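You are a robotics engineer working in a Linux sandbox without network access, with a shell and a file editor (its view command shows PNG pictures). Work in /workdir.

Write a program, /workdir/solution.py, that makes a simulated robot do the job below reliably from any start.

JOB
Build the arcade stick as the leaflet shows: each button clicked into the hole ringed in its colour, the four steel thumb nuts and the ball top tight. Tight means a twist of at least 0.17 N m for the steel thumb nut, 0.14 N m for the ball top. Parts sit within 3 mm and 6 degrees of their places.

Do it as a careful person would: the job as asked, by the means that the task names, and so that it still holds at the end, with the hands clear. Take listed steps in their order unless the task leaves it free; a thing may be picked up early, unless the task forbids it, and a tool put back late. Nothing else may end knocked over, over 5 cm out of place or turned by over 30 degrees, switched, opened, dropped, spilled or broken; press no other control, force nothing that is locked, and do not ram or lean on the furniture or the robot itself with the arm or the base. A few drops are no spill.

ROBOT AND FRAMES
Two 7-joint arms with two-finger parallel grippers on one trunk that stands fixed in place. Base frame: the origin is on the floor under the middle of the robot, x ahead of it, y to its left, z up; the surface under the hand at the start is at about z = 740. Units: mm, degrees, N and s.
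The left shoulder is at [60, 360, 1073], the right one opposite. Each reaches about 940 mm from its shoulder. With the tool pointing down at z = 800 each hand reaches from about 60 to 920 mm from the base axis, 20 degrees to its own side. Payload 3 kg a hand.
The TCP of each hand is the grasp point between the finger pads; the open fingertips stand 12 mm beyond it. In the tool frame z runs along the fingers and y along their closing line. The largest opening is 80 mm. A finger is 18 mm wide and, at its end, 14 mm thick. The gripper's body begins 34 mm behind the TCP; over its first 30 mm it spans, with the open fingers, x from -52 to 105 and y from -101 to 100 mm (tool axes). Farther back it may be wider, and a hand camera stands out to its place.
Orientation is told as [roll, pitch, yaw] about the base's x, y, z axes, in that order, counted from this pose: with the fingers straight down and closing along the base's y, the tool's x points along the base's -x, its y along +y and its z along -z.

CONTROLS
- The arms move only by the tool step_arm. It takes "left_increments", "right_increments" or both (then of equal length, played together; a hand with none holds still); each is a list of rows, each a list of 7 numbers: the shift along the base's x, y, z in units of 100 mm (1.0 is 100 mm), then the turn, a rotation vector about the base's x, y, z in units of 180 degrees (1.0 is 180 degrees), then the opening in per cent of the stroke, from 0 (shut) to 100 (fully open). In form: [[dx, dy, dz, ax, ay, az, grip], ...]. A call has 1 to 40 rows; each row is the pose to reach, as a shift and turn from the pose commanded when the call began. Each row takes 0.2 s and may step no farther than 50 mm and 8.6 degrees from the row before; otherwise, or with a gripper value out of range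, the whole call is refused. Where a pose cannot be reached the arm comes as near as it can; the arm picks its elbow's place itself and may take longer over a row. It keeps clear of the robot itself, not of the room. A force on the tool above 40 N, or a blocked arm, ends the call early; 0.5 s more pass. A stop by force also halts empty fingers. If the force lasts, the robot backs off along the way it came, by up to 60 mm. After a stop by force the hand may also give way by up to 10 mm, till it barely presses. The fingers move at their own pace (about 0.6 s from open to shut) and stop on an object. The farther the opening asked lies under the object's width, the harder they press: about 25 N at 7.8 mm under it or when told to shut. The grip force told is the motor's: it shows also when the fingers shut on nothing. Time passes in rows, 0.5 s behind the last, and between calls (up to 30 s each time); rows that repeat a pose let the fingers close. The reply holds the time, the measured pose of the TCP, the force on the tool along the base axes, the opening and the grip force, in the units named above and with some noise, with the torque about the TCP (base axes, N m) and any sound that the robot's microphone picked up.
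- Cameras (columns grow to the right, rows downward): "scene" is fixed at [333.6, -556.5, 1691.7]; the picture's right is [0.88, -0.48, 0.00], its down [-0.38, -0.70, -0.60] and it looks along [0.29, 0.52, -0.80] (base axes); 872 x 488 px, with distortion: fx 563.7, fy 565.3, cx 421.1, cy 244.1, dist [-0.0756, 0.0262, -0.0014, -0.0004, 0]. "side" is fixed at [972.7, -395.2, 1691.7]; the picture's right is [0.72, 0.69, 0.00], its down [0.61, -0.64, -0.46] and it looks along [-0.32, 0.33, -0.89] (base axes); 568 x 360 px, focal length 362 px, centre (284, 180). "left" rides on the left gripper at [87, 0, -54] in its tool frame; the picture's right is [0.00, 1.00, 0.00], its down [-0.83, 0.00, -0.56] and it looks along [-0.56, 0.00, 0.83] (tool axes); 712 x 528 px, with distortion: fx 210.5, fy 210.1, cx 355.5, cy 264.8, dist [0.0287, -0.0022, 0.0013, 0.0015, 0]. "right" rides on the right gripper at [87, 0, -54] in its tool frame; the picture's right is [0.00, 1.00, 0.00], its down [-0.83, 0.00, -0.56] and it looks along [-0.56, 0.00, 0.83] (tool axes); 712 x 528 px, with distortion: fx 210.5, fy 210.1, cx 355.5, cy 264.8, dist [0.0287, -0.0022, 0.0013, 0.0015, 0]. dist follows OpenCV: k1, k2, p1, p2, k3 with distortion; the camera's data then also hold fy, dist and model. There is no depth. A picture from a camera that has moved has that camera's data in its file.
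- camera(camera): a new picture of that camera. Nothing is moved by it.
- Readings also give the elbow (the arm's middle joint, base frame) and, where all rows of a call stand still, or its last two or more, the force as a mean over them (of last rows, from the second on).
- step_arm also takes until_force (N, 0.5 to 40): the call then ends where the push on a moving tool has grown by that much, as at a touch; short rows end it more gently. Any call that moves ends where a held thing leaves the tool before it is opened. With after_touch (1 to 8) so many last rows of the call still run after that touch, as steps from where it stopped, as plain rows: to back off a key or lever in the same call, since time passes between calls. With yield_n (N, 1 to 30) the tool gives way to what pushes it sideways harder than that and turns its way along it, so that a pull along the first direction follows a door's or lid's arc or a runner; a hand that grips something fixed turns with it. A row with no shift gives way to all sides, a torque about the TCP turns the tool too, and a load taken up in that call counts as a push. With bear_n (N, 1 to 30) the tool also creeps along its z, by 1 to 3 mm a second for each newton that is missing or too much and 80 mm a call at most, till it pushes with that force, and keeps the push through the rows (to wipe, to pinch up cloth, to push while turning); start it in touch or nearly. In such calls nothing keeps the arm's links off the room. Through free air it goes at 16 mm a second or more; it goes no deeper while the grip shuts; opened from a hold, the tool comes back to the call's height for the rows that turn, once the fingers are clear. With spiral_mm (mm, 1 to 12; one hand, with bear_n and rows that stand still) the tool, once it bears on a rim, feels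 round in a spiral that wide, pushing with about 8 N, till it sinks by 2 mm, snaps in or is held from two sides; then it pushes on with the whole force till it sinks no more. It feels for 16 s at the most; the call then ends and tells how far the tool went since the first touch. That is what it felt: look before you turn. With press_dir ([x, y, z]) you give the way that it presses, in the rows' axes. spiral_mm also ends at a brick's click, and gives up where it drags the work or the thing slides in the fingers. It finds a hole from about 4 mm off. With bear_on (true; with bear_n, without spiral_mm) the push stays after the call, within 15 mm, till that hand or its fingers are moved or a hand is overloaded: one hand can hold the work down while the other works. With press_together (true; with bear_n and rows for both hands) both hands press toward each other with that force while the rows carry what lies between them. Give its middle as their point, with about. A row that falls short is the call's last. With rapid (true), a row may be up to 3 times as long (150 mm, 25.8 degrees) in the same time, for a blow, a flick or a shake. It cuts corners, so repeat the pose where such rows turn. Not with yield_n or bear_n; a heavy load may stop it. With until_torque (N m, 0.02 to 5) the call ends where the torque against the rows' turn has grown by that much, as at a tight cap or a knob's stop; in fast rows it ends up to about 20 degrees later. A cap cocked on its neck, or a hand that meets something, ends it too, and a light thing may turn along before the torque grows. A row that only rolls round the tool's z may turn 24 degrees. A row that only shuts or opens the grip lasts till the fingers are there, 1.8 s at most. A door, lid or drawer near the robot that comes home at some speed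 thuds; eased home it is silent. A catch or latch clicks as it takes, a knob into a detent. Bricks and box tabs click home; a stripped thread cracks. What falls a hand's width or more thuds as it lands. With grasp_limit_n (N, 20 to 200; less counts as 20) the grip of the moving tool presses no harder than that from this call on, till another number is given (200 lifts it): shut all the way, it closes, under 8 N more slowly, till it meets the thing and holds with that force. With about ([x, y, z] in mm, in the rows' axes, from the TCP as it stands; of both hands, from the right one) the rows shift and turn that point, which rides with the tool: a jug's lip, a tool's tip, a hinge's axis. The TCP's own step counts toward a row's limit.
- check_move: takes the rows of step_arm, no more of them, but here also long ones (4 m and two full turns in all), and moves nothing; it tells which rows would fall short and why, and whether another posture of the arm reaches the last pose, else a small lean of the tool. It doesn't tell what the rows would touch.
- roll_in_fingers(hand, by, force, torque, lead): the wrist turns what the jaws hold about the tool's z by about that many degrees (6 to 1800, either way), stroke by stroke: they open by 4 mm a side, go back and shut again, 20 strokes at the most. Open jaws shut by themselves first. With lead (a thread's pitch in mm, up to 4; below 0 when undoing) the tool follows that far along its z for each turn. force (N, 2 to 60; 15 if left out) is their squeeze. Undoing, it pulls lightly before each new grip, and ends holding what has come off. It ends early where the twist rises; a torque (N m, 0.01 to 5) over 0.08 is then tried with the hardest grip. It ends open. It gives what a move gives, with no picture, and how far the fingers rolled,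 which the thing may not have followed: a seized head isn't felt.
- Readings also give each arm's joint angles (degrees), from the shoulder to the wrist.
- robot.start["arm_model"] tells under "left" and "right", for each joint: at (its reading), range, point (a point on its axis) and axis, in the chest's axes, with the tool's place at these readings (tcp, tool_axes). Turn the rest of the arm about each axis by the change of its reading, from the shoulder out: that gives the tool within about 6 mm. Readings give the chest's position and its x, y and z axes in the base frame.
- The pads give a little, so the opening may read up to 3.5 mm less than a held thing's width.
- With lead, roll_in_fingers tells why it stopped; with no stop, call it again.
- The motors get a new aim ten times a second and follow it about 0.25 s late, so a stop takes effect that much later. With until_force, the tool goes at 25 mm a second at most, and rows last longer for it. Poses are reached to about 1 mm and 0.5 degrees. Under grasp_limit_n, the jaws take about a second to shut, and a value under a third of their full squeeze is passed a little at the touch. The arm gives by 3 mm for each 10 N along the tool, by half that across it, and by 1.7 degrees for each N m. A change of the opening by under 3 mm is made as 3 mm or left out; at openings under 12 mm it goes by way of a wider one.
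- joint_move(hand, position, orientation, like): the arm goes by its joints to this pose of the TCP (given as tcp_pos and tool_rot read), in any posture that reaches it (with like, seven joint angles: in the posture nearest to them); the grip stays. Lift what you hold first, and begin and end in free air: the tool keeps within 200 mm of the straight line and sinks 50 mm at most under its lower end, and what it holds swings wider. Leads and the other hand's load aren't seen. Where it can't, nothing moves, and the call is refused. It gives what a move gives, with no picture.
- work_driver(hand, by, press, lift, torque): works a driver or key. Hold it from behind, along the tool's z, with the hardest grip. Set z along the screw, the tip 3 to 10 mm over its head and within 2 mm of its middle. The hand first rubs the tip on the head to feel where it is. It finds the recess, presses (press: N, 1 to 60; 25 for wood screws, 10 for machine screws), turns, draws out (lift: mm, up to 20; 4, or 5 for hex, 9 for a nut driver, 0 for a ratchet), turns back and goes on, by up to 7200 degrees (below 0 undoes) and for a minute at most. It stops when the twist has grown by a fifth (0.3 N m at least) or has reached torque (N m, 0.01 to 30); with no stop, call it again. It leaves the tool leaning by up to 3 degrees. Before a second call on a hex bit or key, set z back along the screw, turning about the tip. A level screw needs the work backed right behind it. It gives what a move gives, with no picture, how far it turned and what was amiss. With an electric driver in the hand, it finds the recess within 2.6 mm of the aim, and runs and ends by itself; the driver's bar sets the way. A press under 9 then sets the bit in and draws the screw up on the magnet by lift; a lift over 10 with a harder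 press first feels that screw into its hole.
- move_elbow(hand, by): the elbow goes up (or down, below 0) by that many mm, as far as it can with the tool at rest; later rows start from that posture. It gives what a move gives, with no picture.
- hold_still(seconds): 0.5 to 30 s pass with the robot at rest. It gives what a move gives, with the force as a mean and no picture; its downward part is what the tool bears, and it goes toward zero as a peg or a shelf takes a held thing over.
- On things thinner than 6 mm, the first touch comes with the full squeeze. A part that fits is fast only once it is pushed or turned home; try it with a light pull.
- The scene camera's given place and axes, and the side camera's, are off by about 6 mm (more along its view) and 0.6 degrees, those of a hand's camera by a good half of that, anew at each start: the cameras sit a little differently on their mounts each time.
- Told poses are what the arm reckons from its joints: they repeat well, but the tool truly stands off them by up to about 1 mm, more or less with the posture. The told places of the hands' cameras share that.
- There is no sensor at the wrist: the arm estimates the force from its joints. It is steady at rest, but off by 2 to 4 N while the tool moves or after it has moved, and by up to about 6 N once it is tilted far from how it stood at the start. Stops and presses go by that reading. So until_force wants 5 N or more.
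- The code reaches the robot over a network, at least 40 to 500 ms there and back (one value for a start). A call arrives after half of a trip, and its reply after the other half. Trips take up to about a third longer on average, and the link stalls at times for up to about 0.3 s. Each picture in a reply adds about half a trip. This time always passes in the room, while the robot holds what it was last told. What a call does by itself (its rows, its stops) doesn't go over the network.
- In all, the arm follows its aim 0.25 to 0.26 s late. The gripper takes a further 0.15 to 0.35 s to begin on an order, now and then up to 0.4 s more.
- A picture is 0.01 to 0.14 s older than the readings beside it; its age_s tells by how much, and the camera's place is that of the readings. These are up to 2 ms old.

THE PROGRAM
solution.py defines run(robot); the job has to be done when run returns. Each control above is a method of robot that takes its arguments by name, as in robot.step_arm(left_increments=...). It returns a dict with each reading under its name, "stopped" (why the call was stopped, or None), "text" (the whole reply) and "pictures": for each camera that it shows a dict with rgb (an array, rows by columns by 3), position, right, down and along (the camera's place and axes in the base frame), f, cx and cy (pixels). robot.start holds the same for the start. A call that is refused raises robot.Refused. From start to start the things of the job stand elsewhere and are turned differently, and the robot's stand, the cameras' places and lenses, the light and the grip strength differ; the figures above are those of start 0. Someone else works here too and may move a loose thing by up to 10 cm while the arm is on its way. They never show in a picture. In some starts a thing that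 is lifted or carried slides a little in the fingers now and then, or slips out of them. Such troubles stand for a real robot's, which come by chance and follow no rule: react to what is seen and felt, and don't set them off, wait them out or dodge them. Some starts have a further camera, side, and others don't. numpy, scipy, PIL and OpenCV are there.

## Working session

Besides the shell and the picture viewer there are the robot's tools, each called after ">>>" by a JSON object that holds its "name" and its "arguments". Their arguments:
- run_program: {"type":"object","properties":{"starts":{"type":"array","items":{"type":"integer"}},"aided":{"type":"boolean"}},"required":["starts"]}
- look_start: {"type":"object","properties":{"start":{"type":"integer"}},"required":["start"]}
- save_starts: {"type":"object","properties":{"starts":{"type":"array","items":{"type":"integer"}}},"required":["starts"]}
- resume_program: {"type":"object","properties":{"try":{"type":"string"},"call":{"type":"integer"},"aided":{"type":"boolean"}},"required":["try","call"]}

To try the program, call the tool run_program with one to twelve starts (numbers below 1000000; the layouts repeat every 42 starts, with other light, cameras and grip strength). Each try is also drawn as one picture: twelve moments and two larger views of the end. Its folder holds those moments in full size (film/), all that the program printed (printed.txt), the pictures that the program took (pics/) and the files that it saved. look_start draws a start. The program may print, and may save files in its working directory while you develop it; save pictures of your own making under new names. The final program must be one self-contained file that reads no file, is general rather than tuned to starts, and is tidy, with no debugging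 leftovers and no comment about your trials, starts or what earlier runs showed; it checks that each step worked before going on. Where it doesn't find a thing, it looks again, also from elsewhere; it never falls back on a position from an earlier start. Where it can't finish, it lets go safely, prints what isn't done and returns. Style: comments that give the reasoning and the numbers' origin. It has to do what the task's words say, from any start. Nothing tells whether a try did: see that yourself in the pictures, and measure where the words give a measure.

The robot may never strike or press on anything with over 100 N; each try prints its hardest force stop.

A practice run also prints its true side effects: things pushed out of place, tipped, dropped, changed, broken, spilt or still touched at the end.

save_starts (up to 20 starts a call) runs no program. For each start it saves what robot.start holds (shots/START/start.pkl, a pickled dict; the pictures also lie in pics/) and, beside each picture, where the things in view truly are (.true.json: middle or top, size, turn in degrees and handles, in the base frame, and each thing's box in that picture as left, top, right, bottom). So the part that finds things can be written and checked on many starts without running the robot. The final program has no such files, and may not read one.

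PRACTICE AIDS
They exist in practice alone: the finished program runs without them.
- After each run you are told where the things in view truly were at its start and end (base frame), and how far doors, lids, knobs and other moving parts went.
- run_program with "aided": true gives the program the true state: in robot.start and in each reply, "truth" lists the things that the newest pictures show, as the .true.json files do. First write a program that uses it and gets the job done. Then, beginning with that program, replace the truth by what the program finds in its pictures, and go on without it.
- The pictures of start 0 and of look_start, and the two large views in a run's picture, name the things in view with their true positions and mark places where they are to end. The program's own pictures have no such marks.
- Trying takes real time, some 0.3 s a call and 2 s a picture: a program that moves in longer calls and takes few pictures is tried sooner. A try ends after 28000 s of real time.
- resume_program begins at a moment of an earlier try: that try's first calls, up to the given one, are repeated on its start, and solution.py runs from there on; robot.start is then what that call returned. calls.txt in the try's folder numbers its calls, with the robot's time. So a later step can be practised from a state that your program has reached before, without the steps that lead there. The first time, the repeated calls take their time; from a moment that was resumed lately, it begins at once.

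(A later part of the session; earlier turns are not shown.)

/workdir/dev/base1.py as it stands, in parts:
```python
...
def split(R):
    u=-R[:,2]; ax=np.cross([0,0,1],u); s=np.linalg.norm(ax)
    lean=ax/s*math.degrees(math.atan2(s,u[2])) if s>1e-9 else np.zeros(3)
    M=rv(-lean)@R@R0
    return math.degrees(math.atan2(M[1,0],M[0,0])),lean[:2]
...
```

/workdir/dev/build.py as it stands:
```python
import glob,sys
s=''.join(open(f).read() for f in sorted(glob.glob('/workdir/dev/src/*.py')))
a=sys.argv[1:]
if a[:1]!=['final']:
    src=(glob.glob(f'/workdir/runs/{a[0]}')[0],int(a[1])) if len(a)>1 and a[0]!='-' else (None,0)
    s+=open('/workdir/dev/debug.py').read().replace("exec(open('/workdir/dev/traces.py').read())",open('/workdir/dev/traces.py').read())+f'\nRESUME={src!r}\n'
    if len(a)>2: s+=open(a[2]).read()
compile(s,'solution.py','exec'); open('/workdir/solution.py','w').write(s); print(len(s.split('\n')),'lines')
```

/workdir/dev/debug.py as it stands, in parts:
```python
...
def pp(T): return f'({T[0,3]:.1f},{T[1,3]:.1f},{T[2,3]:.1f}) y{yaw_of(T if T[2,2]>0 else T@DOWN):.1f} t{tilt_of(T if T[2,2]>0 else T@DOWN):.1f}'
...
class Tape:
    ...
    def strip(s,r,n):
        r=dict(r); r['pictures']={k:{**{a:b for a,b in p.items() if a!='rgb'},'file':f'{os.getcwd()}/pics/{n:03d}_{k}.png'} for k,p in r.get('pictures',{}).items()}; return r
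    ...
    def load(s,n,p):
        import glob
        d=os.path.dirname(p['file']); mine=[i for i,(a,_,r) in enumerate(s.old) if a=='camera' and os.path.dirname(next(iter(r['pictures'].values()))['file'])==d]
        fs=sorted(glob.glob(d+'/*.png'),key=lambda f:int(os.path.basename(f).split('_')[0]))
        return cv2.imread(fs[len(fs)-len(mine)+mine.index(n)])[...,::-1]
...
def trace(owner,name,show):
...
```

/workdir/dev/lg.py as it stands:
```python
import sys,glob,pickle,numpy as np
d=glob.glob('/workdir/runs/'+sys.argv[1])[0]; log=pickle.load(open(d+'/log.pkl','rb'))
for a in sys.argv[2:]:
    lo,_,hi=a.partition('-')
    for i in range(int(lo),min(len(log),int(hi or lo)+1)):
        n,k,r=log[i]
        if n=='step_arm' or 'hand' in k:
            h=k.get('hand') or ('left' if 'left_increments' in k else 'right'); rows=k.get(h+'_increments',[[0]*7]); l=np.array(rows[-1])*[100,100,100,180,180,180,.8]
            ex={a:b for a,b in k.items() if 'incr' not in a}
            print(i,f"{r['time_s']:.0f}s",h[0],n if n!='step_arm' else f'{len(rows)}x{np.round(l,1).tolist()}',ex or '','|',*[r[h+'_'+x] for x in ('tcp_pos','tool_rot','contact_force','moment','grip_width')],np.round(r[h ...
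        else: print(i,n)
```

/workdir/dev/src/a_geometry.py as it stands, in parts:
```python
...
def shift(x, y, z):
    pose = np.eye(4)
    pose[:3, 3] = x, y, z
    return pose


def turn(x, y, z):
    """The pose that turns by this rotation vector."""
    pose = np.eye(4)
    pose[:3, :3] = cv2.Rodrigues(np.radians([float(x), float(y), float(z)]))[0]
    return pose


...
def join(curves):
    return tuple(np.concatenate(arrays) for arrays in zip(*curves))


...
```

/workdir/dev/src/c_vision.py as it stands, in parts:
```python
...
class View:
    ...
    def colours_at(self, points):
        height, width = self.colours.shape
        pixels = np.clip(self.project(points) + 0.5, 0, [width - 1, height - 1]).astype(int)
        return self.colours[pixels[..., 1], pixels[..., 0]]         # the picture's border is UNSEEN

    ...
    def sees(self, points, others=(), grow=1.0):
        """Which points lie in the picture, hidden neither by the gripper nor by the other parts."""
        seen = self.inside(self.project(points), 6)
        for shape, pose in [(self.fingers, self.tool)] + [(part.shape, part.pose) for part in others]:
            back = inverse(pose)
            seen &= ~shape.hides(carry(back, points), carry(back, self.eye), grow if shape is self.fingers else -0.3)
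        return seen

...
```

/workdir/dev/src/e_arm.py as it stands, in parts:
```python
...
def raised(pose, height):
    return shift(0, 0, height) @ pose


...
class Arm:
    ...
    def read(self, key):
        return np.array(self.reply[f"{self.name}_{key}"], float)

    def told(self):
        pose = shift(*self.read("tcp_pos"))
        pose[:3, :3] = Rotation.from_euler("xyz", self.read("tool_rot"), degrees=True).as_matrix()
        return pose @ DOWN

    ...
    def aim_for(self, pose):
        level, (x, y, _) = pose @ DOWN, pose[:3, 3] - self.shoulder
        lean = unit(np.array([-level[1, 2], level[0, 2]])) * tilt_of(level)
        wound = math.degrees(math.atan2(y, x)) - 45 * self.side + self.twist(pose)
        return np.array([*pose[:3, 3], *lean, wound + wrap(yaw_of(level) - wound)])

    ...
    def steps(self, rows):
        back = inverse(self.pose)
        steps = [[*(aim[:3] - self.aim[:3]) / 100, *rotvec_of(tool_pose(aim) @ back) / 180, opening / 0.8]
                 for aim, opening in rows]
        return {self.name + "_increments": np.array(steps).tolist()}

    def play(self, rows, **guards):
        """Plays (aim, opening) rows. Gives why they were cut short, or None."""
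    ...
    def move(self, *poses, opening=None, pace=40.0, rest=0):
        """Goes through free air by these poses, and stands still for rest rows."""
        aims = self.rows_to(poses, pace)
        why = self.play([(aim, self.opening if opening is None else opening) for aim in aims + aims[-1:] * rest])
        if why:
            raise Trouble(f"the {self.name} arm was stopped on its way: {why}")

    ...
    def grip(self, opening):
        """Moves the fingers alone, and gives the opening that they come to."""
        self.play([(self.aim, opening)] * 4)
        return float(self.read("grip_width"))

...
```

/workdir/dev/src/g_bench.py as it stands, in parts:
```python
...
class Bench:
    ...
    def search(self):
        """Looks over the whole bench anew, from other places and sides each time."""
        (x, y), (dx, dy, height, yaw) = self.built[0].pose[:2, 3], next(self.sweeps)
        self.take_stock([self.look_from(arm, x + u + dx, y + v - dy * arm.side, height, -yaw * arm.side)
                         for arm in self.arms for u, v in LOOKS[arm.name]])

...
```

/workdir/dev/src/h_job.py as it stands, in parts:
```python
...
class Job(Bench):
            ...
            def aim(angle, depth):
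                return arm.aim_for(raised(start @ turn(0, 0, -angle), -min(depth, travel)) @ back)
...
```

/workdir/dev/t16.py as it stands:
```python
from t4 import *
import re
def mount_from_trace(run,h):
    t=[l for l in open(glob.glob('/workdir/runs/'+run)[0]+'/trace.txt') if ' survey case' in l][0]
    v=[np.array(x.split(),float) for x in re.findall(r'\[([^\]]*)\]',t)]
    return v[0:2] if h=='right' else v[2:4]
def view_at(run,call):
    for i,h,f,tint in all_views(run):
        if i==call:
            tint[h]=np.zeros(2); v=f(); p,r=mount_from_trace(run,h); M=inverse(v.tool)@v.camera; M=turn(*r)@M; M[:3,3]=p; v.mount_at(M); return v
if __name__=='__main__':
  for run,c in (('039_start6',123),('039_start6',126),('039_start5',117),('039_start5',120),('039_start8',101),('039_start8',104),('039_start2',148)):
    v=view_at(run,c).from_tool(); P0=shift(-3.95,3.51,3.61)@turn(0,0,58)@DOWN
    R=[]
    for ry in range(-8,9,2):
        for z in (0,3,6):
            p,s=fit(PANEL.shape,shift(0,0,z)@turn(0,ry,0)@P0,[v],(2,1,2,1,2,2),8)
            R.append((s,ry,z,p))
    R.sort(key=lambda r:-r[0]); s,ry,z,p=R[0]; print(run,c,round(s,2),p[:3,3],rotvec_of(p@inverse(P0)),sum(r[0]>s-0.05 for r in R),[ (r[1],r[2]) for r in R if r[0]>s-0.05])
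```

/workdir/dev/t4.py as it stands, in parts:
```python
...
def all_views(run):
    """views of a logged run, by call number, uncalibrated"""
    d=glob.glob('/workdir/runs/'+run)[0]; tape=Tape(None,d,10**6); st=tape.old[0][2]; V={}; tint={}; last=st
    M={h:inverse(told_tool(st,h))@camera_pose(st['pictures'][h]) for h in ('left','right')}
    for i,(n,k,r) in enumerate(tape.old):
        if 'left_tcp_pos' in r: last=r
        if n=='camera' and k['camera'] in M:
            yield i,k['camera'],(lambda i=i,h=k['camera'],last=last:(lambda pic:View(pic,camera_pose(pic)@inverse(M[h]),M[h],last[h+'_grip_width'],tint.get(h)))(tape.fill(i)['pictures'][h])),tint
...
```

```bash
cd /workdir/dev; python3 - <<'E'
import glob,pickle,re
for d in sorted(glob.glob('/workdir/runs/0*')):
    try: log=pickle.load(open(d+'/log.pkl','rb'))
    except Exception as e: continue
    for i,e in enumerate(log):
        try: n,k,r=e
        except: continue
        if n=='step_arm':
            m=re.search(r'out of reach.*',r['text'])
            if m: print(d[-11:],i,m.group(0)[50:170])
print([k for k in r.keys()])
log=pickle.load(open('/workdir/runs/040_start8/log.pkl','rb')); print(log[749][2].keys(), log[749][2]['right joints allow a turn about the tool\'s z of'] if 'right joints allow a turn about the tool\'s z of' in log[749][2] else '')
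E
```

```text
/006_start0 69 w 16 (row 16: joint 7 at its end (1 is at the shoulder); short by 0.0 mm and 8.0 degrees)
/006_start0 71 w 1 (row 1: joint 7 at its end (1 is at the shoulder); short by 4.0 mm and 7.0 degrees)
/006_start0 73 w 1 (row 1: joint 7 at its end (1 is at the shoulder); short by 4.0 mm and 8.0 degrees)
/006_start0 75 w 1 (row 1: joint 7 at its end (1 is at the shoulder); short by 8.0 mm and 8.0 degrees)
/006_start0 77 w 1 (row 1: joint 7 at its end (1 is at the shoulder); short by 6.0 mm and 8.0 degrees)
/006_start0 78 w 1 (row 1: joint 7 at its end (1 is at the shoulder); short by 16.0 mm and 8.0 degrees)
/006_start0 80 w 1 (row 1: joint 7 at its end (1 is at the shoulder); short by 8.0 mm and 8.0 degrees)
/006_start0 82 w 1 (row 1: joint 7 at its end (1 is at the shoulder); short by 44.0 mm and 6.0 degrees)
/006_start0 84 w 1 (row 1: joint 7 at its end (1 is at the shoulder); short by 11.0 mm and 8.0 degrees)
/006_start0 86 w 1 (row 1: joint 7 at its end (1 is at the shoulder); short by 7.0 mm and 8.0 degrees)
/006_start0 88 w 1 (row 1: joint 7 at its end (1 is at the shoulder); short by 26.0 mm and 7.0 degrees)
/006_start0 90 w 1 (row 1: joint 7 at its end (1 is at the shoulder); short by 22.0 mm and 8.0 degrees)
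/006_start0 91 w 5 (row 5: joint 2, 7 at its end (1 is at the shoulder); short by 44.0 mm and 1.0 degrees)
/006_start0 98 w 15 (row 15: joint 7 at its end (1 is at the shoulder); short by 0.0 mm and 6.0 degrees)
/006_start0 100 w 1 (row 1: joint 7 at its end (1 is at the shoulder); short by 4.0 mm and 8.0 degrees)
/006_start0 102 w 1 (row 1: joint 7 at its end (1 is at the shoulder); short by 13.0 mm and 8.0 degrees)
/006_start0 104 w 1 (row 1: joint 7 at its end (1 is at the shoulder); short by 7.0 mm and 8.0 degrees)
/006_start0 106 w 1 (row 1: joint 7 at its end (1 is at the shoulder); short by 24.0 mm and 8.0 degrees)
/006_start0 108 w 1 (row 1: joint 7 at its end (1 is at the shoulder); short by 13.0 mm and 8.0 degrees)
/006_start0 110 w 1 (row 1: joint 7 at its end (1 is at the shoulder); short by 34.0 mm and 8.0 degrees)
/006_start0 112 w 1 (row 1: joint 7 at its end (1 is at the shoulder); short by 18.0 mm and 8.0 degrees)
/006_start0 114 w 1 (row 1: joint 7 at its end (1 is at the shoulder); short by 18.0 mm and 8.0 degrees)
/006_start0 116 w 1 (row 1: joint 7 at its end (1 is at the shoulder); short by 10.0 mm and 8.0 degrees)
/006_start0 118 w 1 (row 1: joint 7 at its end (1 is at the shoulder); short by 20.0 mm and 8.0 degrees)
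/006_start0 120 w 1 (row 1: joint 7 at its end (1 is at the shoulder); short by 17.0 mm and 8.0 degrees)
/006_start0 122 w 1 (row 1: joint 7 at its end (1 is at the shoulder); short by 29.0 mm and 8.0 degrees)
/006_start0 124 w 1 (row 1: joint 7 at its end (1 is at the shoulder); short by 30.0 mm and 8.0 degrees)
/006_start0 126 w 1 (row 1: joint 7 at its end (1 is at the shoulder); short by 29.0 mm and 8.0 degrees)
/030_start0 9 w 15 (row 15: joint 5 at its end (1 is at the shoulder); short by 21.0 mm and 0.0 degrees)
/030_start0 10 w 20 (row 20: the arm would meet the robot's body; short by 0.0 mm and 7.0 degrees)
/033_start0 251 w 5 (row 5: joint 1 at its end (1 is at the shoulder); short by 5.0 mm and 0.0 degrees)
033_start41 233 w 6 (row 6: the arm would meet the robot's body; short by 8.0 mm and 0.0 degrees)
033_start41 234 w 1 (row 1: the arm would meet the robot's body; short by 11.0 mm and 5.0 degrees)
/033_start7 182 w 4 (row 4: joint 2, 4 at its end (1 is at the shoulder); short by 29.0 mm and 0.0 degrees)
/033_start7 183 w 1 (row 1: the arm would meet the robot's body; short by 14.0 mm and 7.0 degrees)
['stopped', 'text', 'time_s', 'left_tcp_pos', 'left_tool_rot', 'left_contact_force', 'left_moment', 'left_grip_width', 'left_finger_force', 'left_joint angles', 'left_elbow', 'right_tcp_pos', 'right_tool_rot', 'right_contact_force', 'right_moment', 'right_grip_width', 'right_finger_force', 'right_joint angles', 'right_elbow', "left joints allow a turn about the tool's z of", 'chest position', 'chest axes', 'pictures']
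dict_keys(['stopped', 'text', 'time_s', 'left_tcp_pos', 'left_tool_rot', 'left_contact_force', 'left_moment', 'left_grip_width', 'left_finger_force', 'left_joint angles', 'left_elbow', 'right_tcp_pos', 'right_tool_rot', 'right_contact_force', 'right_moment', 'right_grip_width', 'right_finger_force', 'right_joint angles', 'right_elbow', "right joints allow a turn about the tool's z of", 'chest position', 'chest axes', 'pictures']) [210.0, -230.0]
```

```bash
cd /workdir/dev; python3 lg.py 033_start0 250-252 | cut -c1-230; python3 lg.py 030_start0 8-11 | cut -c1-230; python3 - <<'E'
import pickle
log=pickle.load(open('/workdir/runs/040_start6/log.pkl','rb'))
for i in (188,190,191,192,193,236,242,243): 
    r=log[i][2]; print(i,r.get("right joints allow a turn about the tool's z of"),r.get('right_joint angles'))
E
grep -n -E "sleeve|washer" /workdir/runs/040_start8/trace.txt | cut -c1-160 | tail -12;  awk '/sleeve mounting/{f=1} f' /workdir/runs/040_start8/trace.txt | cut -c1-150 | head -50
```

```text
250 camera
251 521s r 7x[-40.0, 220.0, 0.0, 0.0, 0.0, 0.0, 79.0]  | [782.7, -103.1, 910.0] [-0.3, -0.1, -0.4] [0.0, 1.6, -0.6] [-0.31, 0.02, 0.12] 79.3 [164, -85, -91, 60, -86, 92, 44]  right hand out of reach, approached as far as the arm c
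252 523s r 4x[0.0, 0.0, 0.0, -0.0, -0.0, -0.0, 80.0]  | [782.5, -102.6, 909.7] [-0.3, -0.1, -0.2] [-0.1, 1.0, -0.5] [-0.21, 0.02, 0.0] 79.3 [164, -85, -91, 60, -86, 92, 44] 
8 check_move
9 13s l 18x[-54.0, -106.3, -191.3, -15.7, -58.6, -27.2, 0.0]  | [500.5, 120.3, 881.9] [0.3, -60.0, -30.2] [-1.9, 0.7, 0.0] [0.26, -0.19, 0.02] 0.0 [-54, -76, 106, 151, 164, 50, -91]  left hand out of reach, approached as far as th
10 18s l 29x[-10.5, -0.3, -110.6, 133.6, -62.1, -93.5, 0.0]  | [492.0, 120.2, 899.9] [37.7, 44.8, -154.0] [-2.5, 0.7, 0.1] [0.18, -0.02, 0.01] 0.0 [-45, -95, 106, 152, 152, 48, -207]  left hand out of reach, approached as far as t
11 27s l 40x[-52.0, -10.2, -32.7, 48.9, 32.6, -133.4, 0.0]  | [439.7, 110.3, 866.8] [30.2, -0.1, 60.3] [0.5, -0.5, 0.9] [-0.15, -0.1, 0.07] 0.0 [-76, -70, 98, 118, 56, 97, 51] 
188 None None
190 [340.0, -40.0] [9.7, 50.2, 40.9, 97.4, -41.8, 48.7, -171.3]
191 [340.0, -40.0] [9.9, 50.7, 40.6, 97.3, -42.1, 48.3, -171.2]
192 [40.0, -340.0] [56.2, 41.5, -12.0, 99.6, 12.8, 40.1, 95.4]
193 [340.0, -40.0] [9.4, 51.1, 41.2, 97.3, -43.3, 48.4, -170.4]
236 [340.0, -40.0] [9.2, 39.6, 32.2, 95.4, -26.2, 51.9, -180.7]
242 [330.0, -30.0] [21.4, 63.4, 27.5, 63.4, -29.4, 59.0, -181.9]
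243 [30.0, -330.0] [50.9, 61.3, -20.1, 64.5, 20.4, 56.6, 96.1]
318:686 1297s mount TROUBLE there is no way to grasp the washer
319:709 1344s take_stock ball t 575,-303 0.98; washer 366,60 1.00 MISSING []
320:709 1344s best_grasp washer mounting=True none
321:709 1344s best_grasp washer mounting=False none
322:709 1344s best_grasp washer mounting=False none
323:709 1344s mount TROUBLE there is no way to grasp the washer
326:734 1394s take_stock ball t 575,-303 0.98; washer 366,60 1.00 MISSING []
327:734 1394s best_grasp washer mounting=True none
328:734 1394s best_grasp washer mounting=False none
329:734 1394s best_grasp washer mounting=False none
330:734 1394s mount TROUBLE there is no way to grasp the washer
331:757 1440s take_stock ball t 575,-303 0.98; washer 366,60 1.00 MISSING []
644 1196s best_grasp sleeve mounting=True left cost 2.4 w12.8 at (764.2,83.1,772.4) y15.0 t0.0 to (592.3,74.2,815.2) y-74.7 t0.0
646 1202s follow (764.7,83.2,740.5) y-0.0 t0.0 0.86 True
648 1204s follow (764.7,83.1,740.3) y-0.0 t0.0 0.84 True
651 1210s touch left 1.1 (764.3,83.2,773.4) y14.9 t0.4 F[0.  0.6 1.1]  
653 1211s fit_held [ 0.42  0.05 33.26] [ 0.34  0.29 14.86] 0.69 w12.2 f42.3
653 1211s pick ok
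656 1217s check_held [ 0.42  0.06 33.44] [ 0.34  0.29 14.86] 0.75 w12.2
656 1217s locate (597.1,-2.2,740.1) y-89.6 t0.0
658 1219s check_held [ 0.42  0.06 33.51] [ 0.34  0.29 14.86] 0.72 w12.2
658 1219s locate (597.4,-1.9,740.2) y-89.5 t0.0
658 1219s locate_shaft [-74.75  -3.13   6.  ]
661 1224s touch left 39.5 (593.8,72.8,853.8) y-74.4 t0.7 F[-0.7  0.  -0.2] stop 
665 1232s touch left 3.5 (593.6,73.4,817.8) y-74.8 t0.4 F[-0.7  0.6  0.6] stop 
665 1232s lower ok
669 1237s locate (597.2,-2.0,740.0) y-89.6 t0.0
669 1237s mount ok
669 1237s best_grasp washer mounting=True none
672 1268s best_grasp washer mounting=False right cost 5.9 w37.2 at (738.4,-93.7,766.5) y150.8 t0.7 to (367.2,58.3,751.1) y90.8 t0.3
674 1273s follow (737.1,-92.9,755.4) y0.0 t0.8 0.71 True
676 1276s follow (737.1,-92.8,756.0) y0.0 t1.5 0.58 True
679 1281s touch left -0.2 (738.1,-93.1,766.9) y150.6 t1.2 F[-2.3  1.7 -1.3]  
681 1282s pick ok
685 1295s touch left 9.0 (366.9,58.5,752.1) y90.6 t0.3 F[-1.6  1.   0.2] stop 
686 1297s put_down ok
686 1297s best_grasp washer mounting=True none
686 1297s best_grasp washer mounting=False none
686 1297s best_grasp washer mounting=False none
686 1297s mount TROUBLE there is no way to grasp the washer
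709 1344s take_stock ball t 575,-303 0.98; washer 366,60 1.00 MISSING []
709 1344s best_grasp washer mounting=True none
709 1344s best_grasp washer mounting=False none
709 1344s best_grasp washer mounting=False none
709 1344s mount TROUBLE there is no way to grasp the washer
714 1368s lift_elbow [ -7. -10.  48. 154.  13.  33.  30.]
728 1387s lift_elbow [ -7. -13.  46. 157.  17.  33.  24.]
734 1394s take_stock ball t 575,-303 0.98; washer 366,60 1.00 MISSING []
734 1394s best_grasp washer mounting=True none
734 1394s best_grasp washer mounting=False none
734 1394s best_grasp washer mounting=False none
734 1394s mount TROUBLE there is no way to grasp the washer
757 1440s take_stock ball t 575,-303 0.98; washer 366,60 1.00 MISSING []
```

```bash
cd /workdir/dev; python3 - <<'E'
import pickle,numpy as np,re
for run in ('040_start2','040_start5','040_start6','040_start8'):
    log=pickle.load(open(f'/workdir/runs/{run}/log.pkl','rb')); tr=open(f'/workdir/runs/{run}/trace.txt').read().split('\n')
    ends=[int(l.split()[0]) for l in tr if 'screw ok' in l]
    for e in ends[:3]:
        h='left' if 'left_increments' in log[e][1] else 'right'
        S=list(range(e-27,e+1,3))
        print(run,h,'end-open Mz',' '.join(f"{log[i][2][h+'_moment'][2]-log[i+1][2][h+'_moment'][2]:+.2f}" for i in S),'| Mz',' '.join(f"{log[i][2][h+'_moment'][2]:+.2f}" for i in S[5:]),'| open',log[e+1][2][h+'_moment'][2], 'Fxy',[int(np.hypot(*log[i][2][h+'_contact_force'][:2])) for i in S])
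    print([re.sub(r'.*locate \((\S+),(\S+),\S+\) y(\S+).*',r'\1,\2,\3',tr[i-1]) for i,l in enumerate(tr) if 'mount ok' in l])
E
```

```text
040_start2 left end-open Mz -0.22 -0.14 +0.25 -0.12 +0.22 -0.11 +0.21 +0.37 +0.30 +0.21 | Mz -0.04 +0.10 +0.28 +0.38 +0.26 | open 0.05 Fxy [3, 2, 3, 2, 3, 3, 3, 6, 4, 1]
040_start2 left end-open Mz -0.20 -0.26 +0.15 +0.01 +0.02 -0.17 -0.02 +0.36 -0.13 +0.09 | Mz -0.11 -0.03 +0.44 -0.15 +0.07 | open -0.02 Fxy [5, 3, 1, 4, 3, 2, 4, 0, 0, 0]
040_start2 right end-open Mz -0.06 -0.09 -0.01 +0.00 -0.08 +0.05 -0.15 -0.07 +0.21 +0.06 | Mz +0.06 -0.06 -0.04 +0.14 +0.15 | open 0.09 Fxy [3, 3, 2, 1, 3, 3, 3, 5, 3, 4]
['595.2,99.7,-89.7', '595.1,100.5,-90.0', '595.6,101.4,-90.0', '595.3,101.7,-90.4', '595.4,102.1,-90.8', '595.2,102.9,-90.8', '595.5,103.5,-90.9', '596.1,103.4,-90.8', '595.6,103.5,-90.8', '596.0,103.6,-90.7', '595.9,103.9,-90.7']
040_start5 right end-open Mz +0.11 -0.13 +0.05 -0.05 +0.00 +0.00 +0.10 +0.12 -0.03 +0.01 | Mz +0.09 +0.21 +0.21 +0.08 +0.00 | open -0.01 Fxy [3, 3, 1, 2, 4, 2, 1, 2, 2, 4]
040_start5 left end-open Mz -0.02 +0.00 +0.00 +0.03 +0.02 -0.04 -0.01 +0.07 +0.08 -0.05 | Mz -0.09 -0.04 +0.09 +0.07 -0.09 | open -0.04 Fxy [6, 5, 6, 4, 5, 3, 5, 7, 1, 3]
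040_start5 right end-open Mz +0.08 +0.07 +0.06 +0.10 -0.04 -0.01 -0.01 +0.19 +0.04 +0.17 | Mz +0.05 +0.12 +0.21 +0.18 +0.23 | open 0.06 Fxy [0, 0, 1, 1, 1, 3, 4, 4, 5, 6]
['644.2,-0.2,-89.9', '644.4,-0.1,-89.9', '644.4,-0.2,-89.8', '643.5,0.5,-89.7', '643.2,1.6,-89.6', '642.3,0.7,-90.2', '642.0,0.6,-90.5']
040_start6 right end-open Mz -0.03 -0.02 -0.05 -0.09 -0.02 +0.02 -0.19 +0.06 +0.24 +0.00 | Mz +0.03 -0.19 +0.20 +0.20 +0.10 | open 0.1 Fxy [0, 2, 0, 0, 3, 0, 0, 2, 1, 1]
040_start6 right end-open Mz -0.07 +0.28 +0.12 -0.22 +0.10 +0.05 -0.03 -0.25 +0.06 +0.11 | Mz +0.04 +0.00 -0.13 -0.02 +0.10 | open -0.01 Fxy [0, 1, 4, 7, 6, 1, 3, 3, 1, 4]
['594.7,0.3,-89.9', '594.5,0.3,-89.9', '594.5,0.6,-90.0', '595.0,0.6,-90.2', '597.5,3.5,-90.4']
040_start8 left end-open Mz +0.15 +0.10 +0.08 +0.15 +0.04 -0.01 -0.05 +0.43 +0.21 +0.05 | Mz -0.04 -0.03 +0.26 +0.10 +0.02 | open -0.03 Fxy [3, 4, 4, 3, 2, 6, 6, 0, 2, 1]
040_start8 right end-open Mz +0.03 -0.08 +0.15 -0.08 -0.04 -0.04 -0.12 -0.19 +0.10 +0.01 | Mz +0.19 -0.02 -0.03 +0.16 +0.01 | open 0.0 Fxy [4, 3, 4, 3, 2, 1, 4, 6, 1, 1]
040_start8 right end-open Mz -0.05 +0.00 +0.00 +0.04 +0.02 +0.02 -0.13 +0.01 +0.10 +0.09 | Mz +0.12 +0.09 +0.13 +0.32 +0.13 | open 0.04 Fxy [1, 1, 2, 2, 2, 5, 3, 5, 4, 6]
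['595.2,0.3,-89.9', '595.6,0.6,-89.8', '596.2,0.1,-89.7', '595.6,-0.1,-89.6', '595.5,0.2,-90.2', '595.5,-0.9,-89.9', '596.9,-1.5,-89.7', '596.4,-1.6,-89.7', '596.5,-1.1,-89.7', '596.5,-1.5,-89.7', '596.5,-1.6,-89.7', '596.2,-1.7,-89.6', '596.5,-1.5,-89.7', '596.2,-1.7,-89.6', '596.5,-1.6,-89.8', '596.5,-1.5,-89.7', '596.7,-1.7,-89.7', '597.2,-2.0,-89.6']
```

```bash
cd /workdir/dev; cat > x5.py <<'E'

def raw(robot):
    robot=robot.r
    st=dict(robot.start); st['pictures']={h:robot.camera(camera=h)['pictures'][h] for h in ('left','right')}
    class R:
        start=st
        def __getattr__(s,n): return getattr(robot,n)
    return robot,Arm(R(),'right'),Arm(R(),'left')
def _run(robot):
    robot,r,l=raw(robot); r.opening=0
    def yaw(tag):
        t=robot.camera(camera='right')['truth']; t=t['things'] if isinstance(t,dict) else t
        n=[x for x in t if 'nut' in x['name'] and np.hypot(x['centre'][0]-528,x['centre'][1]-112)<10]; p=[x for x in t if 'panel' in x['name']]
        print(tag,[x['yaw'] for x in n],[x['yaw'] for x in p],r.read('grip_width'))
    T=r.told(); print(pp(T))
    r.grip(30); yaw('start')
    # slide force
    r.move(raised(T,5)); r.grip(0)
    for d in range(0,13,1):
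        r.aim=r.aim.copy(); a=r.aim_for(raised(T,5-d)); robot_reply=robot.step_arm(**r.steps([(a,0)]*3)); r.reply=robot_reply; r.aim=a
        print(d,r.read('tcp_pos')[2],r.read('contact_force')[2],end=' | ')
        if robot_reply['stopped']: r.aim=r.aim_for(r.told()); break
    print()
    r.move(raised(T,0),opening=30,rest=3)
    def at(deg,z=0): return r.aim_for(raised(shift(*T[:3,3])@turn(0,0,deg)@shift(*-T[:3,3])@T,z))
    def back(z=0,op=32): 
        r.play([(r.aim,op)]*4); cur=r.aim[5]-at(0)[5]; r.play([(at(d,z),op) for d in np.linspace(cur,276,14)[1:]])
    for tq in (0.15,0.2,0.25,0.3,0.35):
        back(); r.grip(0)
        why=r.play([(at(276-d),0) for d in range(1,30)],until_torque=tq); print('until',tq,bool(why),round(r.aim[5]-at(276)[5],1))
    back(); yaw('after slow')
    for k in range(3):
        back(0,50)
        r.play([(at(276-23*j),50 if j%4==1 else 0) for j in range(1,13)]); r.grip(32); yaw('hammer')
    for tq in (0.2,0.25,0.3):
        back(); r.reply=robot.roll_in_fingers(hand='right',by=60,torque=tq,lead=1.0,force=25); r.aim=r.aim_for(r.told()); r.opening=float(r.read('grip_width'))
        print('roll',tq,[x for x in r.reply['text'].split('\n') if x.startswith(('fingers r','strokes','stopped'))]); yaw('roll')
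E
python3 build.py - 0 x5.py
```

```text
1735 lines
```

>>> {"name": "resume_program", "arguments": {"try": "runs/040_start6", "call": 219, "aided": true}}

```text
start 6: the program ran to its end; ended at 581 s after 70 calls; force stops 0; side effects: none; picture: runs/041_start6/film.png
truly, at the start (base frame, mm): lever unit middle [740.0, 126.0, 780.0], turned 37.0 degrees; encoder board middle [747.0, 10.0, 761.0], turned -90.0 degrees; shaft sleeve middle [449.0, 52.0, 757.0], turned -31.0 degrees; dust washer middle [747.0, -101.0, 757.0], turned -90.0 degrees; control panel middle [628.0, 299.0, 768.0], turned 4.0 degrees; steel thumb nut middle [687.0, -336.0, 746.0], turned 8.0 degrees; steel thumb nut middle [595.0, -251.0, 746.0], turned -174.0 degrees; steel thumb nut middle [670.0, -397.0, 746.0], turned -1.0 degrees; steel thumb nut middle [775.0, -160.0, 746.0], turned 22.0 degrees; red arcade button middle [618.0, -182.0, 755.0], turned 34.0 degrees; yellow arcade button middle [707.0, -184.0, 755.0], turned 171.0 degrees; blue arcade button middle [550.0, -430.0, 755.0], turned -152.0 degrees; white arcade button middle [725.0, -257.0, 755.0], turned -94.0 degrees; blue arcade button middle [378.0, -165.0, 755.0], turned 91.0 degrees; white arcade button middle [541.0, -195.0, 755.0], turned 106.0 degrees; red arcade button middle [427.0, -98.0, 755.0], turned 79.0 degrees
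truly, at the end (base frame, mm): lever unit middle [591.0, 76.0, 786.0], turned 0.0 degrees; encoder board middle [589.0, -45.0, 760.0], turned -91.0 degrees; shaft sleeve middle [449.0, 52.0, 757.0], turned -31.0 degrees; dust washer middle [747.0, -101.0, 757.0], turned -90.0 degrees; control panel middle [594.0, 0.0, 788.0], turned -90.0 degrees; steel thumb nut middle [687.0, -336.0, 746.0], turned 8.0 degrees; steel thumb nut middle [527.0, 112.0, 796.0], turned -45.0 degrees; steel thumb nut middle [670.0, -397.0, 746.0], turned -1.0 degrees; steel thumb nut middle [775.0, -160.0, 746.0], turned 22.0 degrees; red arcade button middle [618.0, -182.0, 755.0], turned 34.0 degrees; yellow arcade button middle [707.0, -184.0, 755.0], turned 171.0 degrees; blue arcade button middle [550.0, -430.0, 755.0], turned -152.0 degrees; white arcade button middle [725.0, -257.0, 755.0], turned -94.0 degrees; blue arcade button middle [378.0, -165.0, 755.0], turned 91.0 degrees; white arcade button middle [541.0, -195.0, 755.0], turned 106.0 degrees; red arcade button middle [427.0, -98.0, 755.0], turned 79.0 degrees
(528.1,112.4,803.4) y-58.5 t0.7
start [-39.0] [-90.0] 30.3
0 808.5 -0.3 | 1 808.4 3.9 | 2 808.4 5.8 | 3 808.4 5.8 | 4 808.4 8.4 | 5 808.4 10.5 | 6 808.3 12.2 | 7 807.6 12.6 | 8 806.5 12.8 | 9 805.9 13.8 | 10 805.0 13.4 | 11 803.5 13.8 | 12 803.1 14.8 | 
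until 0.15 True -1.6
until 0.2 False -29.0
until 0.25 True -3.9
until 0.3 True -20.3
until 0.35 False -29.0
after slow [-42.0] [-90.0] 32.4
hammer [-43.0] [-90.0] 32.2
hammer [-45.0] [-90.0] 31.6
hammer [-45.0] [-90.0] 32.2
roll 0.2 ['fingers rolled: 2.0', 'strokes: 2', 'stopped: the twist at the wrist rose to the torque asked for']
roll [-45.0] [-90.0] 34.2
roll 0.25 ['fingers rolled: 60.0', 'strokes: 2']
roll [-45.0] [-90.0] 34.6
roll 0.3 ['fingers rolled: 60.0', 'strokes: 1']
roll [-45.0] [-90.0] 34.5
calls 1 real 111 cpu 1
```

```bash
cd /workdir/dev; grep -n -m1 -B3 "screw ok" /workdir/runs/040_start2/trace.txt | cut -c1-120; cat > x6.py <<'E'
exec(open('/workdir/dev/x5.py').read().split('def _run')[0]) if False else None
E
python3 - <<'E'
s=open('/workdir/dev/x5.py').read().split('def _run')[0]
s+='''
def _run(robot):
    robot,r,l=raw(robot); r=l; r.opening=0; T=r.told(); print(pp(T))
    def yaw(tag):
        t=robot.camera(camera=r.name)['truth']; t=t['things'] if isinstance(t,dict) else t
        n=[x for x in t if 'nut' in x['name'] and np.hypot(*(np.array(x['centre'][:2])-T[:2,3]))<10]; p=[x for x in t if 'panel' in x['name']]
        print(tag,[x['yaw'] for x in n],[x['yaw'] for x in p],end='; ')
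    def at(deg,z=0): return r.aim_for(raised(shift(*T[:3,3])@turn(0,0,deg)@shift(*-T[:3,3])@T,z))
    def back(z=0,op=32): 
        r.play([(r.aim,op)]*4); cur=r.aim[5]-at(0)[5]; r.play([(at(d,z),op) for d in np.linspace(cur,276,14)[1:]])
    r.grip(32); yaw('start'); back()
    for k in range(3):
        r.reply=robot.roll_in_fingers(hand=r.name,by=400,lead=1.0,force=6); r.aim=r.aim_for(r.told()); r.opening=float(r.read('grip_width'))
        print('roll',[x for x in r.reply['text'].split('\\n') if x.startswith(('fingers r','strokes','stopped'))]); yaw('f6')
    T[2,3]=r.told()[2,3]
    for f in (9,12,16):
        back(); r.reply=robot.roll_in_fingers(hand=r.name,by=90,force=f); r.aim=r.aim_for(r.told()); r.opening=float(r.read('grip_width'))
        print([x for x in r.reply['text'].split('\\n') if x.startswith(('fingers r','strokes','stopped'))]); yaw(f'f{f}')
    print()
    for f in (20,25,30,35,40,200):
        back(); r.play([(r.aim,0)]*10,grasp_limit_n=f); F=r.read('finger_force')
        r.play([(at(276-23*j),0) for j in range(1,4)]); r.grip(32); yaw(f'{F} fast')
        r.play([(r.aim,0)]*10); r.play([(at(207-2*j),0) for j in range(1,31)]); r.grip(32); yaw('slow'); print()
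    for k in range(3):
        back(0,50)
        r.play([(at(276-23*j),50 if j%4==1 else 0) for j in range(1,13)]); r.grip(32); yaw('hammer')
    back(5); r.grip(0)
    for d in range(0,18,1):
        a=at(276,5-d); r.reply=robot.step_arm(**r.steps([(a,0)]*3)); r.aim=a
        print(d,r.read('tcp_pos')[2],r.read('contact_force')[2],end=' | ')
        if r.reply['stopped']: break
'''
open('/workdir/dev/x6.py','w').write(s)
E
python3 build.py - 0 x6.py
```

```text
59-179 356s locate (595.4,101.4,739.9) y-90.0 t0.0
60-182 361s touch left 2.9 (527.8,212.7,808.9) y87.0 t0.4 F[ 0.3 -1.4 -0.6] stop 
61-182 361s lower ok
62:210 453s screw ok
1737 lines
```

>>> {"name": "resume_program", "arguments": {"try": "runs/040_start2", "call": 201, "aided": true}}

```text
start 2: the program ran to its end; ended at 846 s after 101 calls; force stops 0; side effects: none; picture: runs/042_start2/film.png
truly, at the start (base frame, mm): lever unit middle [764.0, 248.0, 780.0], turned -69.0 degrees; encoder board middle [737.0, 100.0, 761.0], turned -94.0 degrees; shaft sleeve middle [764.0, -177.0, 757.0], turned 147.0 degrees; dust washer middle [729.0, -10.0, 757.0], turned -94.0 degrees; control panel middle [610.0, 404.0, 768.0], turned -2.0 degrees; steel thumb nut middle [348.0, -172.0, 746.0], turned -85.0 degrees; steel thumb nut middle [632.0, -110.0, 746.0], turned 4.0 degrees; steel thumb nut middle [649.0, -343.0, 746.0], turned -6.0 degrees; steel thumb nut middle [439.0, -314.0, 746.0], turned 177.0 degrees; red arcade button middle [401.0, -143.0, 755.0], turned -108.0 degrees; yellow arcade button middle [557.0, -124.0, 755.0], turned 64.0 degrees; blue arcade button middle [437.0, -223.0, 755.0], turned -78.0 degrees; white arcade button middle [776.0, -233.0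, 755.0], turned 3.0 degrees; blue arcade button middle [390.0, 133.0, 755.0], turned -144.0 degrees; white arcade button middle [473.0, 10.0, 755.0], turned 163.0 degrees; red arcade button middle [684.0, -122.0, 755.0], turned -121.0 degrees
truly, at the end (base frame, mm): lever unit middle [590.0, 177.0, 786.0], turned -90.0 degrees; encoder board middle [589.0, 56.0, 760.0], turned -90.0 degrees; shaft sleeve middle [764.0, -177.0, 757.0], turned 147.0 degrees; dust washer middle [729.0, -10.0, 757.0], turned -94.0 degrees; control panel middle [594.0, 102.0, 788.0], turned -90.0 degrees; steel thumb nut middle [526.0, 213.0, 796.0], turned 112.0 degrees; steel thumb nut middle [632.0, -110.0, 746.0], turned 4.0 degrees; steel thumb nut middle [649.0, -343.0, 746.0], turned -6.0 degrees; steel thumb nut middle [439.0, -314.0, 746.0], turned 177.0 degrees; red arcade button middle [401.0, -143.0, 755.0], turned -108.0 degrees; yellow arcade button middle [557.0, -124.0, 755.0], turned 64.0 degrees; blue arcade button middle [437.0, -223.0, 755.0], turned -78.0 degrees; white arcade button middle [776.0, -233.0, 755.0], turned 3.0 degrees; blue arcade button middle [390.0, 133.0, 755.0], turned -144.0 degrees; white arcade button middle [473.0, 10.0, 755.0], turned 163.0 degrees; red arcade button middle [684.0, -122.0, 755.0], turned -121.0 degrees
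(527.4,212.4,804.0) y147.9 t0.2
start [-137.0] [-90.0]; roll ['fingers rolled: 262.0', 'strokes: 10', 'stopped: it turns too hard, or the strokes slip, at about 0.37 N m']
f6 [126.0] [-90.0]; roll ['fingers rolled: 268.0', 'strokes: 8', 'stopped: it turns too hard, or the strokes slip, at about 0.34 N m']
f6 [123.0] [-90.0]; roll ['fingers rolled: 263.0', 'strokes: 8', 'stopped: it turns too hard, or the strokes slip, at about 0.45 N m']
f6 [120.0] [-90.0]; ['fingers rolled: 90.0', 'strokes: 2']
f9 [120.0] [-90.0]; ['fingers rolled: 90.0', 'strokes: 4']
f12 [120.0] [-90.0]; ['fingers rolled: 90.0', 'strokes: 2']
f16 [120.0] [-90.0]; 
16.9 fast [120.0] [-90.0]; slow [119.0] [-90.0]; 
26.4 fast [119.0] [-90.0]; slow [119.0] [-90.0]; 
26.5 fast [118.0] [-90.0]; slow [118.0] [-90.0]; 
31.6 fast [118.0] [-90.0]; slow [117.0] [-90.0]; 
39.6 fast [116.0] [-90.0]; slow [115.0] [-90.0]; 
44.8 fast [115.0] [-90.0]; slow [114.0] [-90.0]; 
hammer [113.0] [-90.0]; hammer [113.0] [-90.0]; hammer [112.0] [-90.0];     return self._answer()
           ~~~~~~~~~~~~^^
Refused: row 1 steps farther than a row can; nothing moved

calls 1 real 281 cpu 1
```

```bash
cd /workdir/dev; cat > t18.py <<'E'
from t16 import *
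run=sys.argv[1]; P=[np.array([*map(float,a.split(',')),765.]) for a in sys.argv[3:]]; col=eval(sys.argv[2]); out=[]
for i,h,f,tint in all_views(run):
    v=f(); tint[h]=v.table_tint
    s=''.join('-' if not v.sees(p[None])[0] else 'X' if v.colours_at(p[None])[0]==col else '.' for p in P)
    if s.strip('-'): out.append(f'{i}{s}')
print(' '.join(out))
E
python3 t18.py 040_start5 BLUE 608,-251 673,-234; python3 t18.py 039_start5 BLUE 608,-251 673,-234; grep -E "best_grasp" /workdir/runs/040_start5/trace.txt | cut -c1-110 | head -8
```

```text
6X. 8X. 12X. 14-. 16-. 18X. 20X- 26X. 30X. 36X. 41X. 44X. 73.X 82X. 86X. 96X. 98.- 105X- 119X. 121.. 127X. 130-. 135X. 145X. 147.. 186X. 203X. 213X- 215X. 217X. 219X- 221X. 226-. 230.. 232X. 235X. 288X. 290.X 295-X 298.X 300.X 335.X 340.X 342-X 351.X 353-X 388.X 392-X 418.X 420.X 422.X 431.X 433.X
6X. 8X. 12X. 14-. 16-. 18X. 20X- 26X. 30X. 36X. 41X. 44X. 48X. 64-. 74.X 83X. 87X. 97X. 99X- 106X- 120X. 129X- 131X. 133X. 135X- 137X. 142.. 146.. 148X. 156X. 158X. 160X. 169X. 171X. 177.- 179X. 181-. 183-. 185X. 188X. 194X.
44 77s best_grasp board mounting=True none
45 77s best_grasp board mounting=False left cost 4.1 w43.2 at (782.8,19.6,773.8) y-1.5 t20.9 to (408.8,71.6,75
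60 139s best_grasp board mounting=True left cost 1.8 w34.9 at (414.9,60.4,752.6) y-151.5 t0.0 to (640.2,-44.2,
83 180s best_grasp lever mounting=True left cost 0.8 w8.8 at (747.3,184.8,801.5) y-66.2 t0.0 to (640.0,75.8,80
106 218s best_grasp panel mounting=True left cost 1.2 w20.0 at (683.4,309.8,769.5) y58.7 t0.1 to (639.1,-1.0,7
133 270s best_grasp thumb nut mounting=True right cost 1.3 w21.3 at (437.7,-284.7,753.5) y60.0 t0.0 to (577.1,
182 400s best_grasp thumb nut mounting=True none
183 400s best_grasp thumb nut mounting=False right cost 1.2 w21.2 at (633.1,-365.7,754.3) y63.8 t0.5 to (413.6
```

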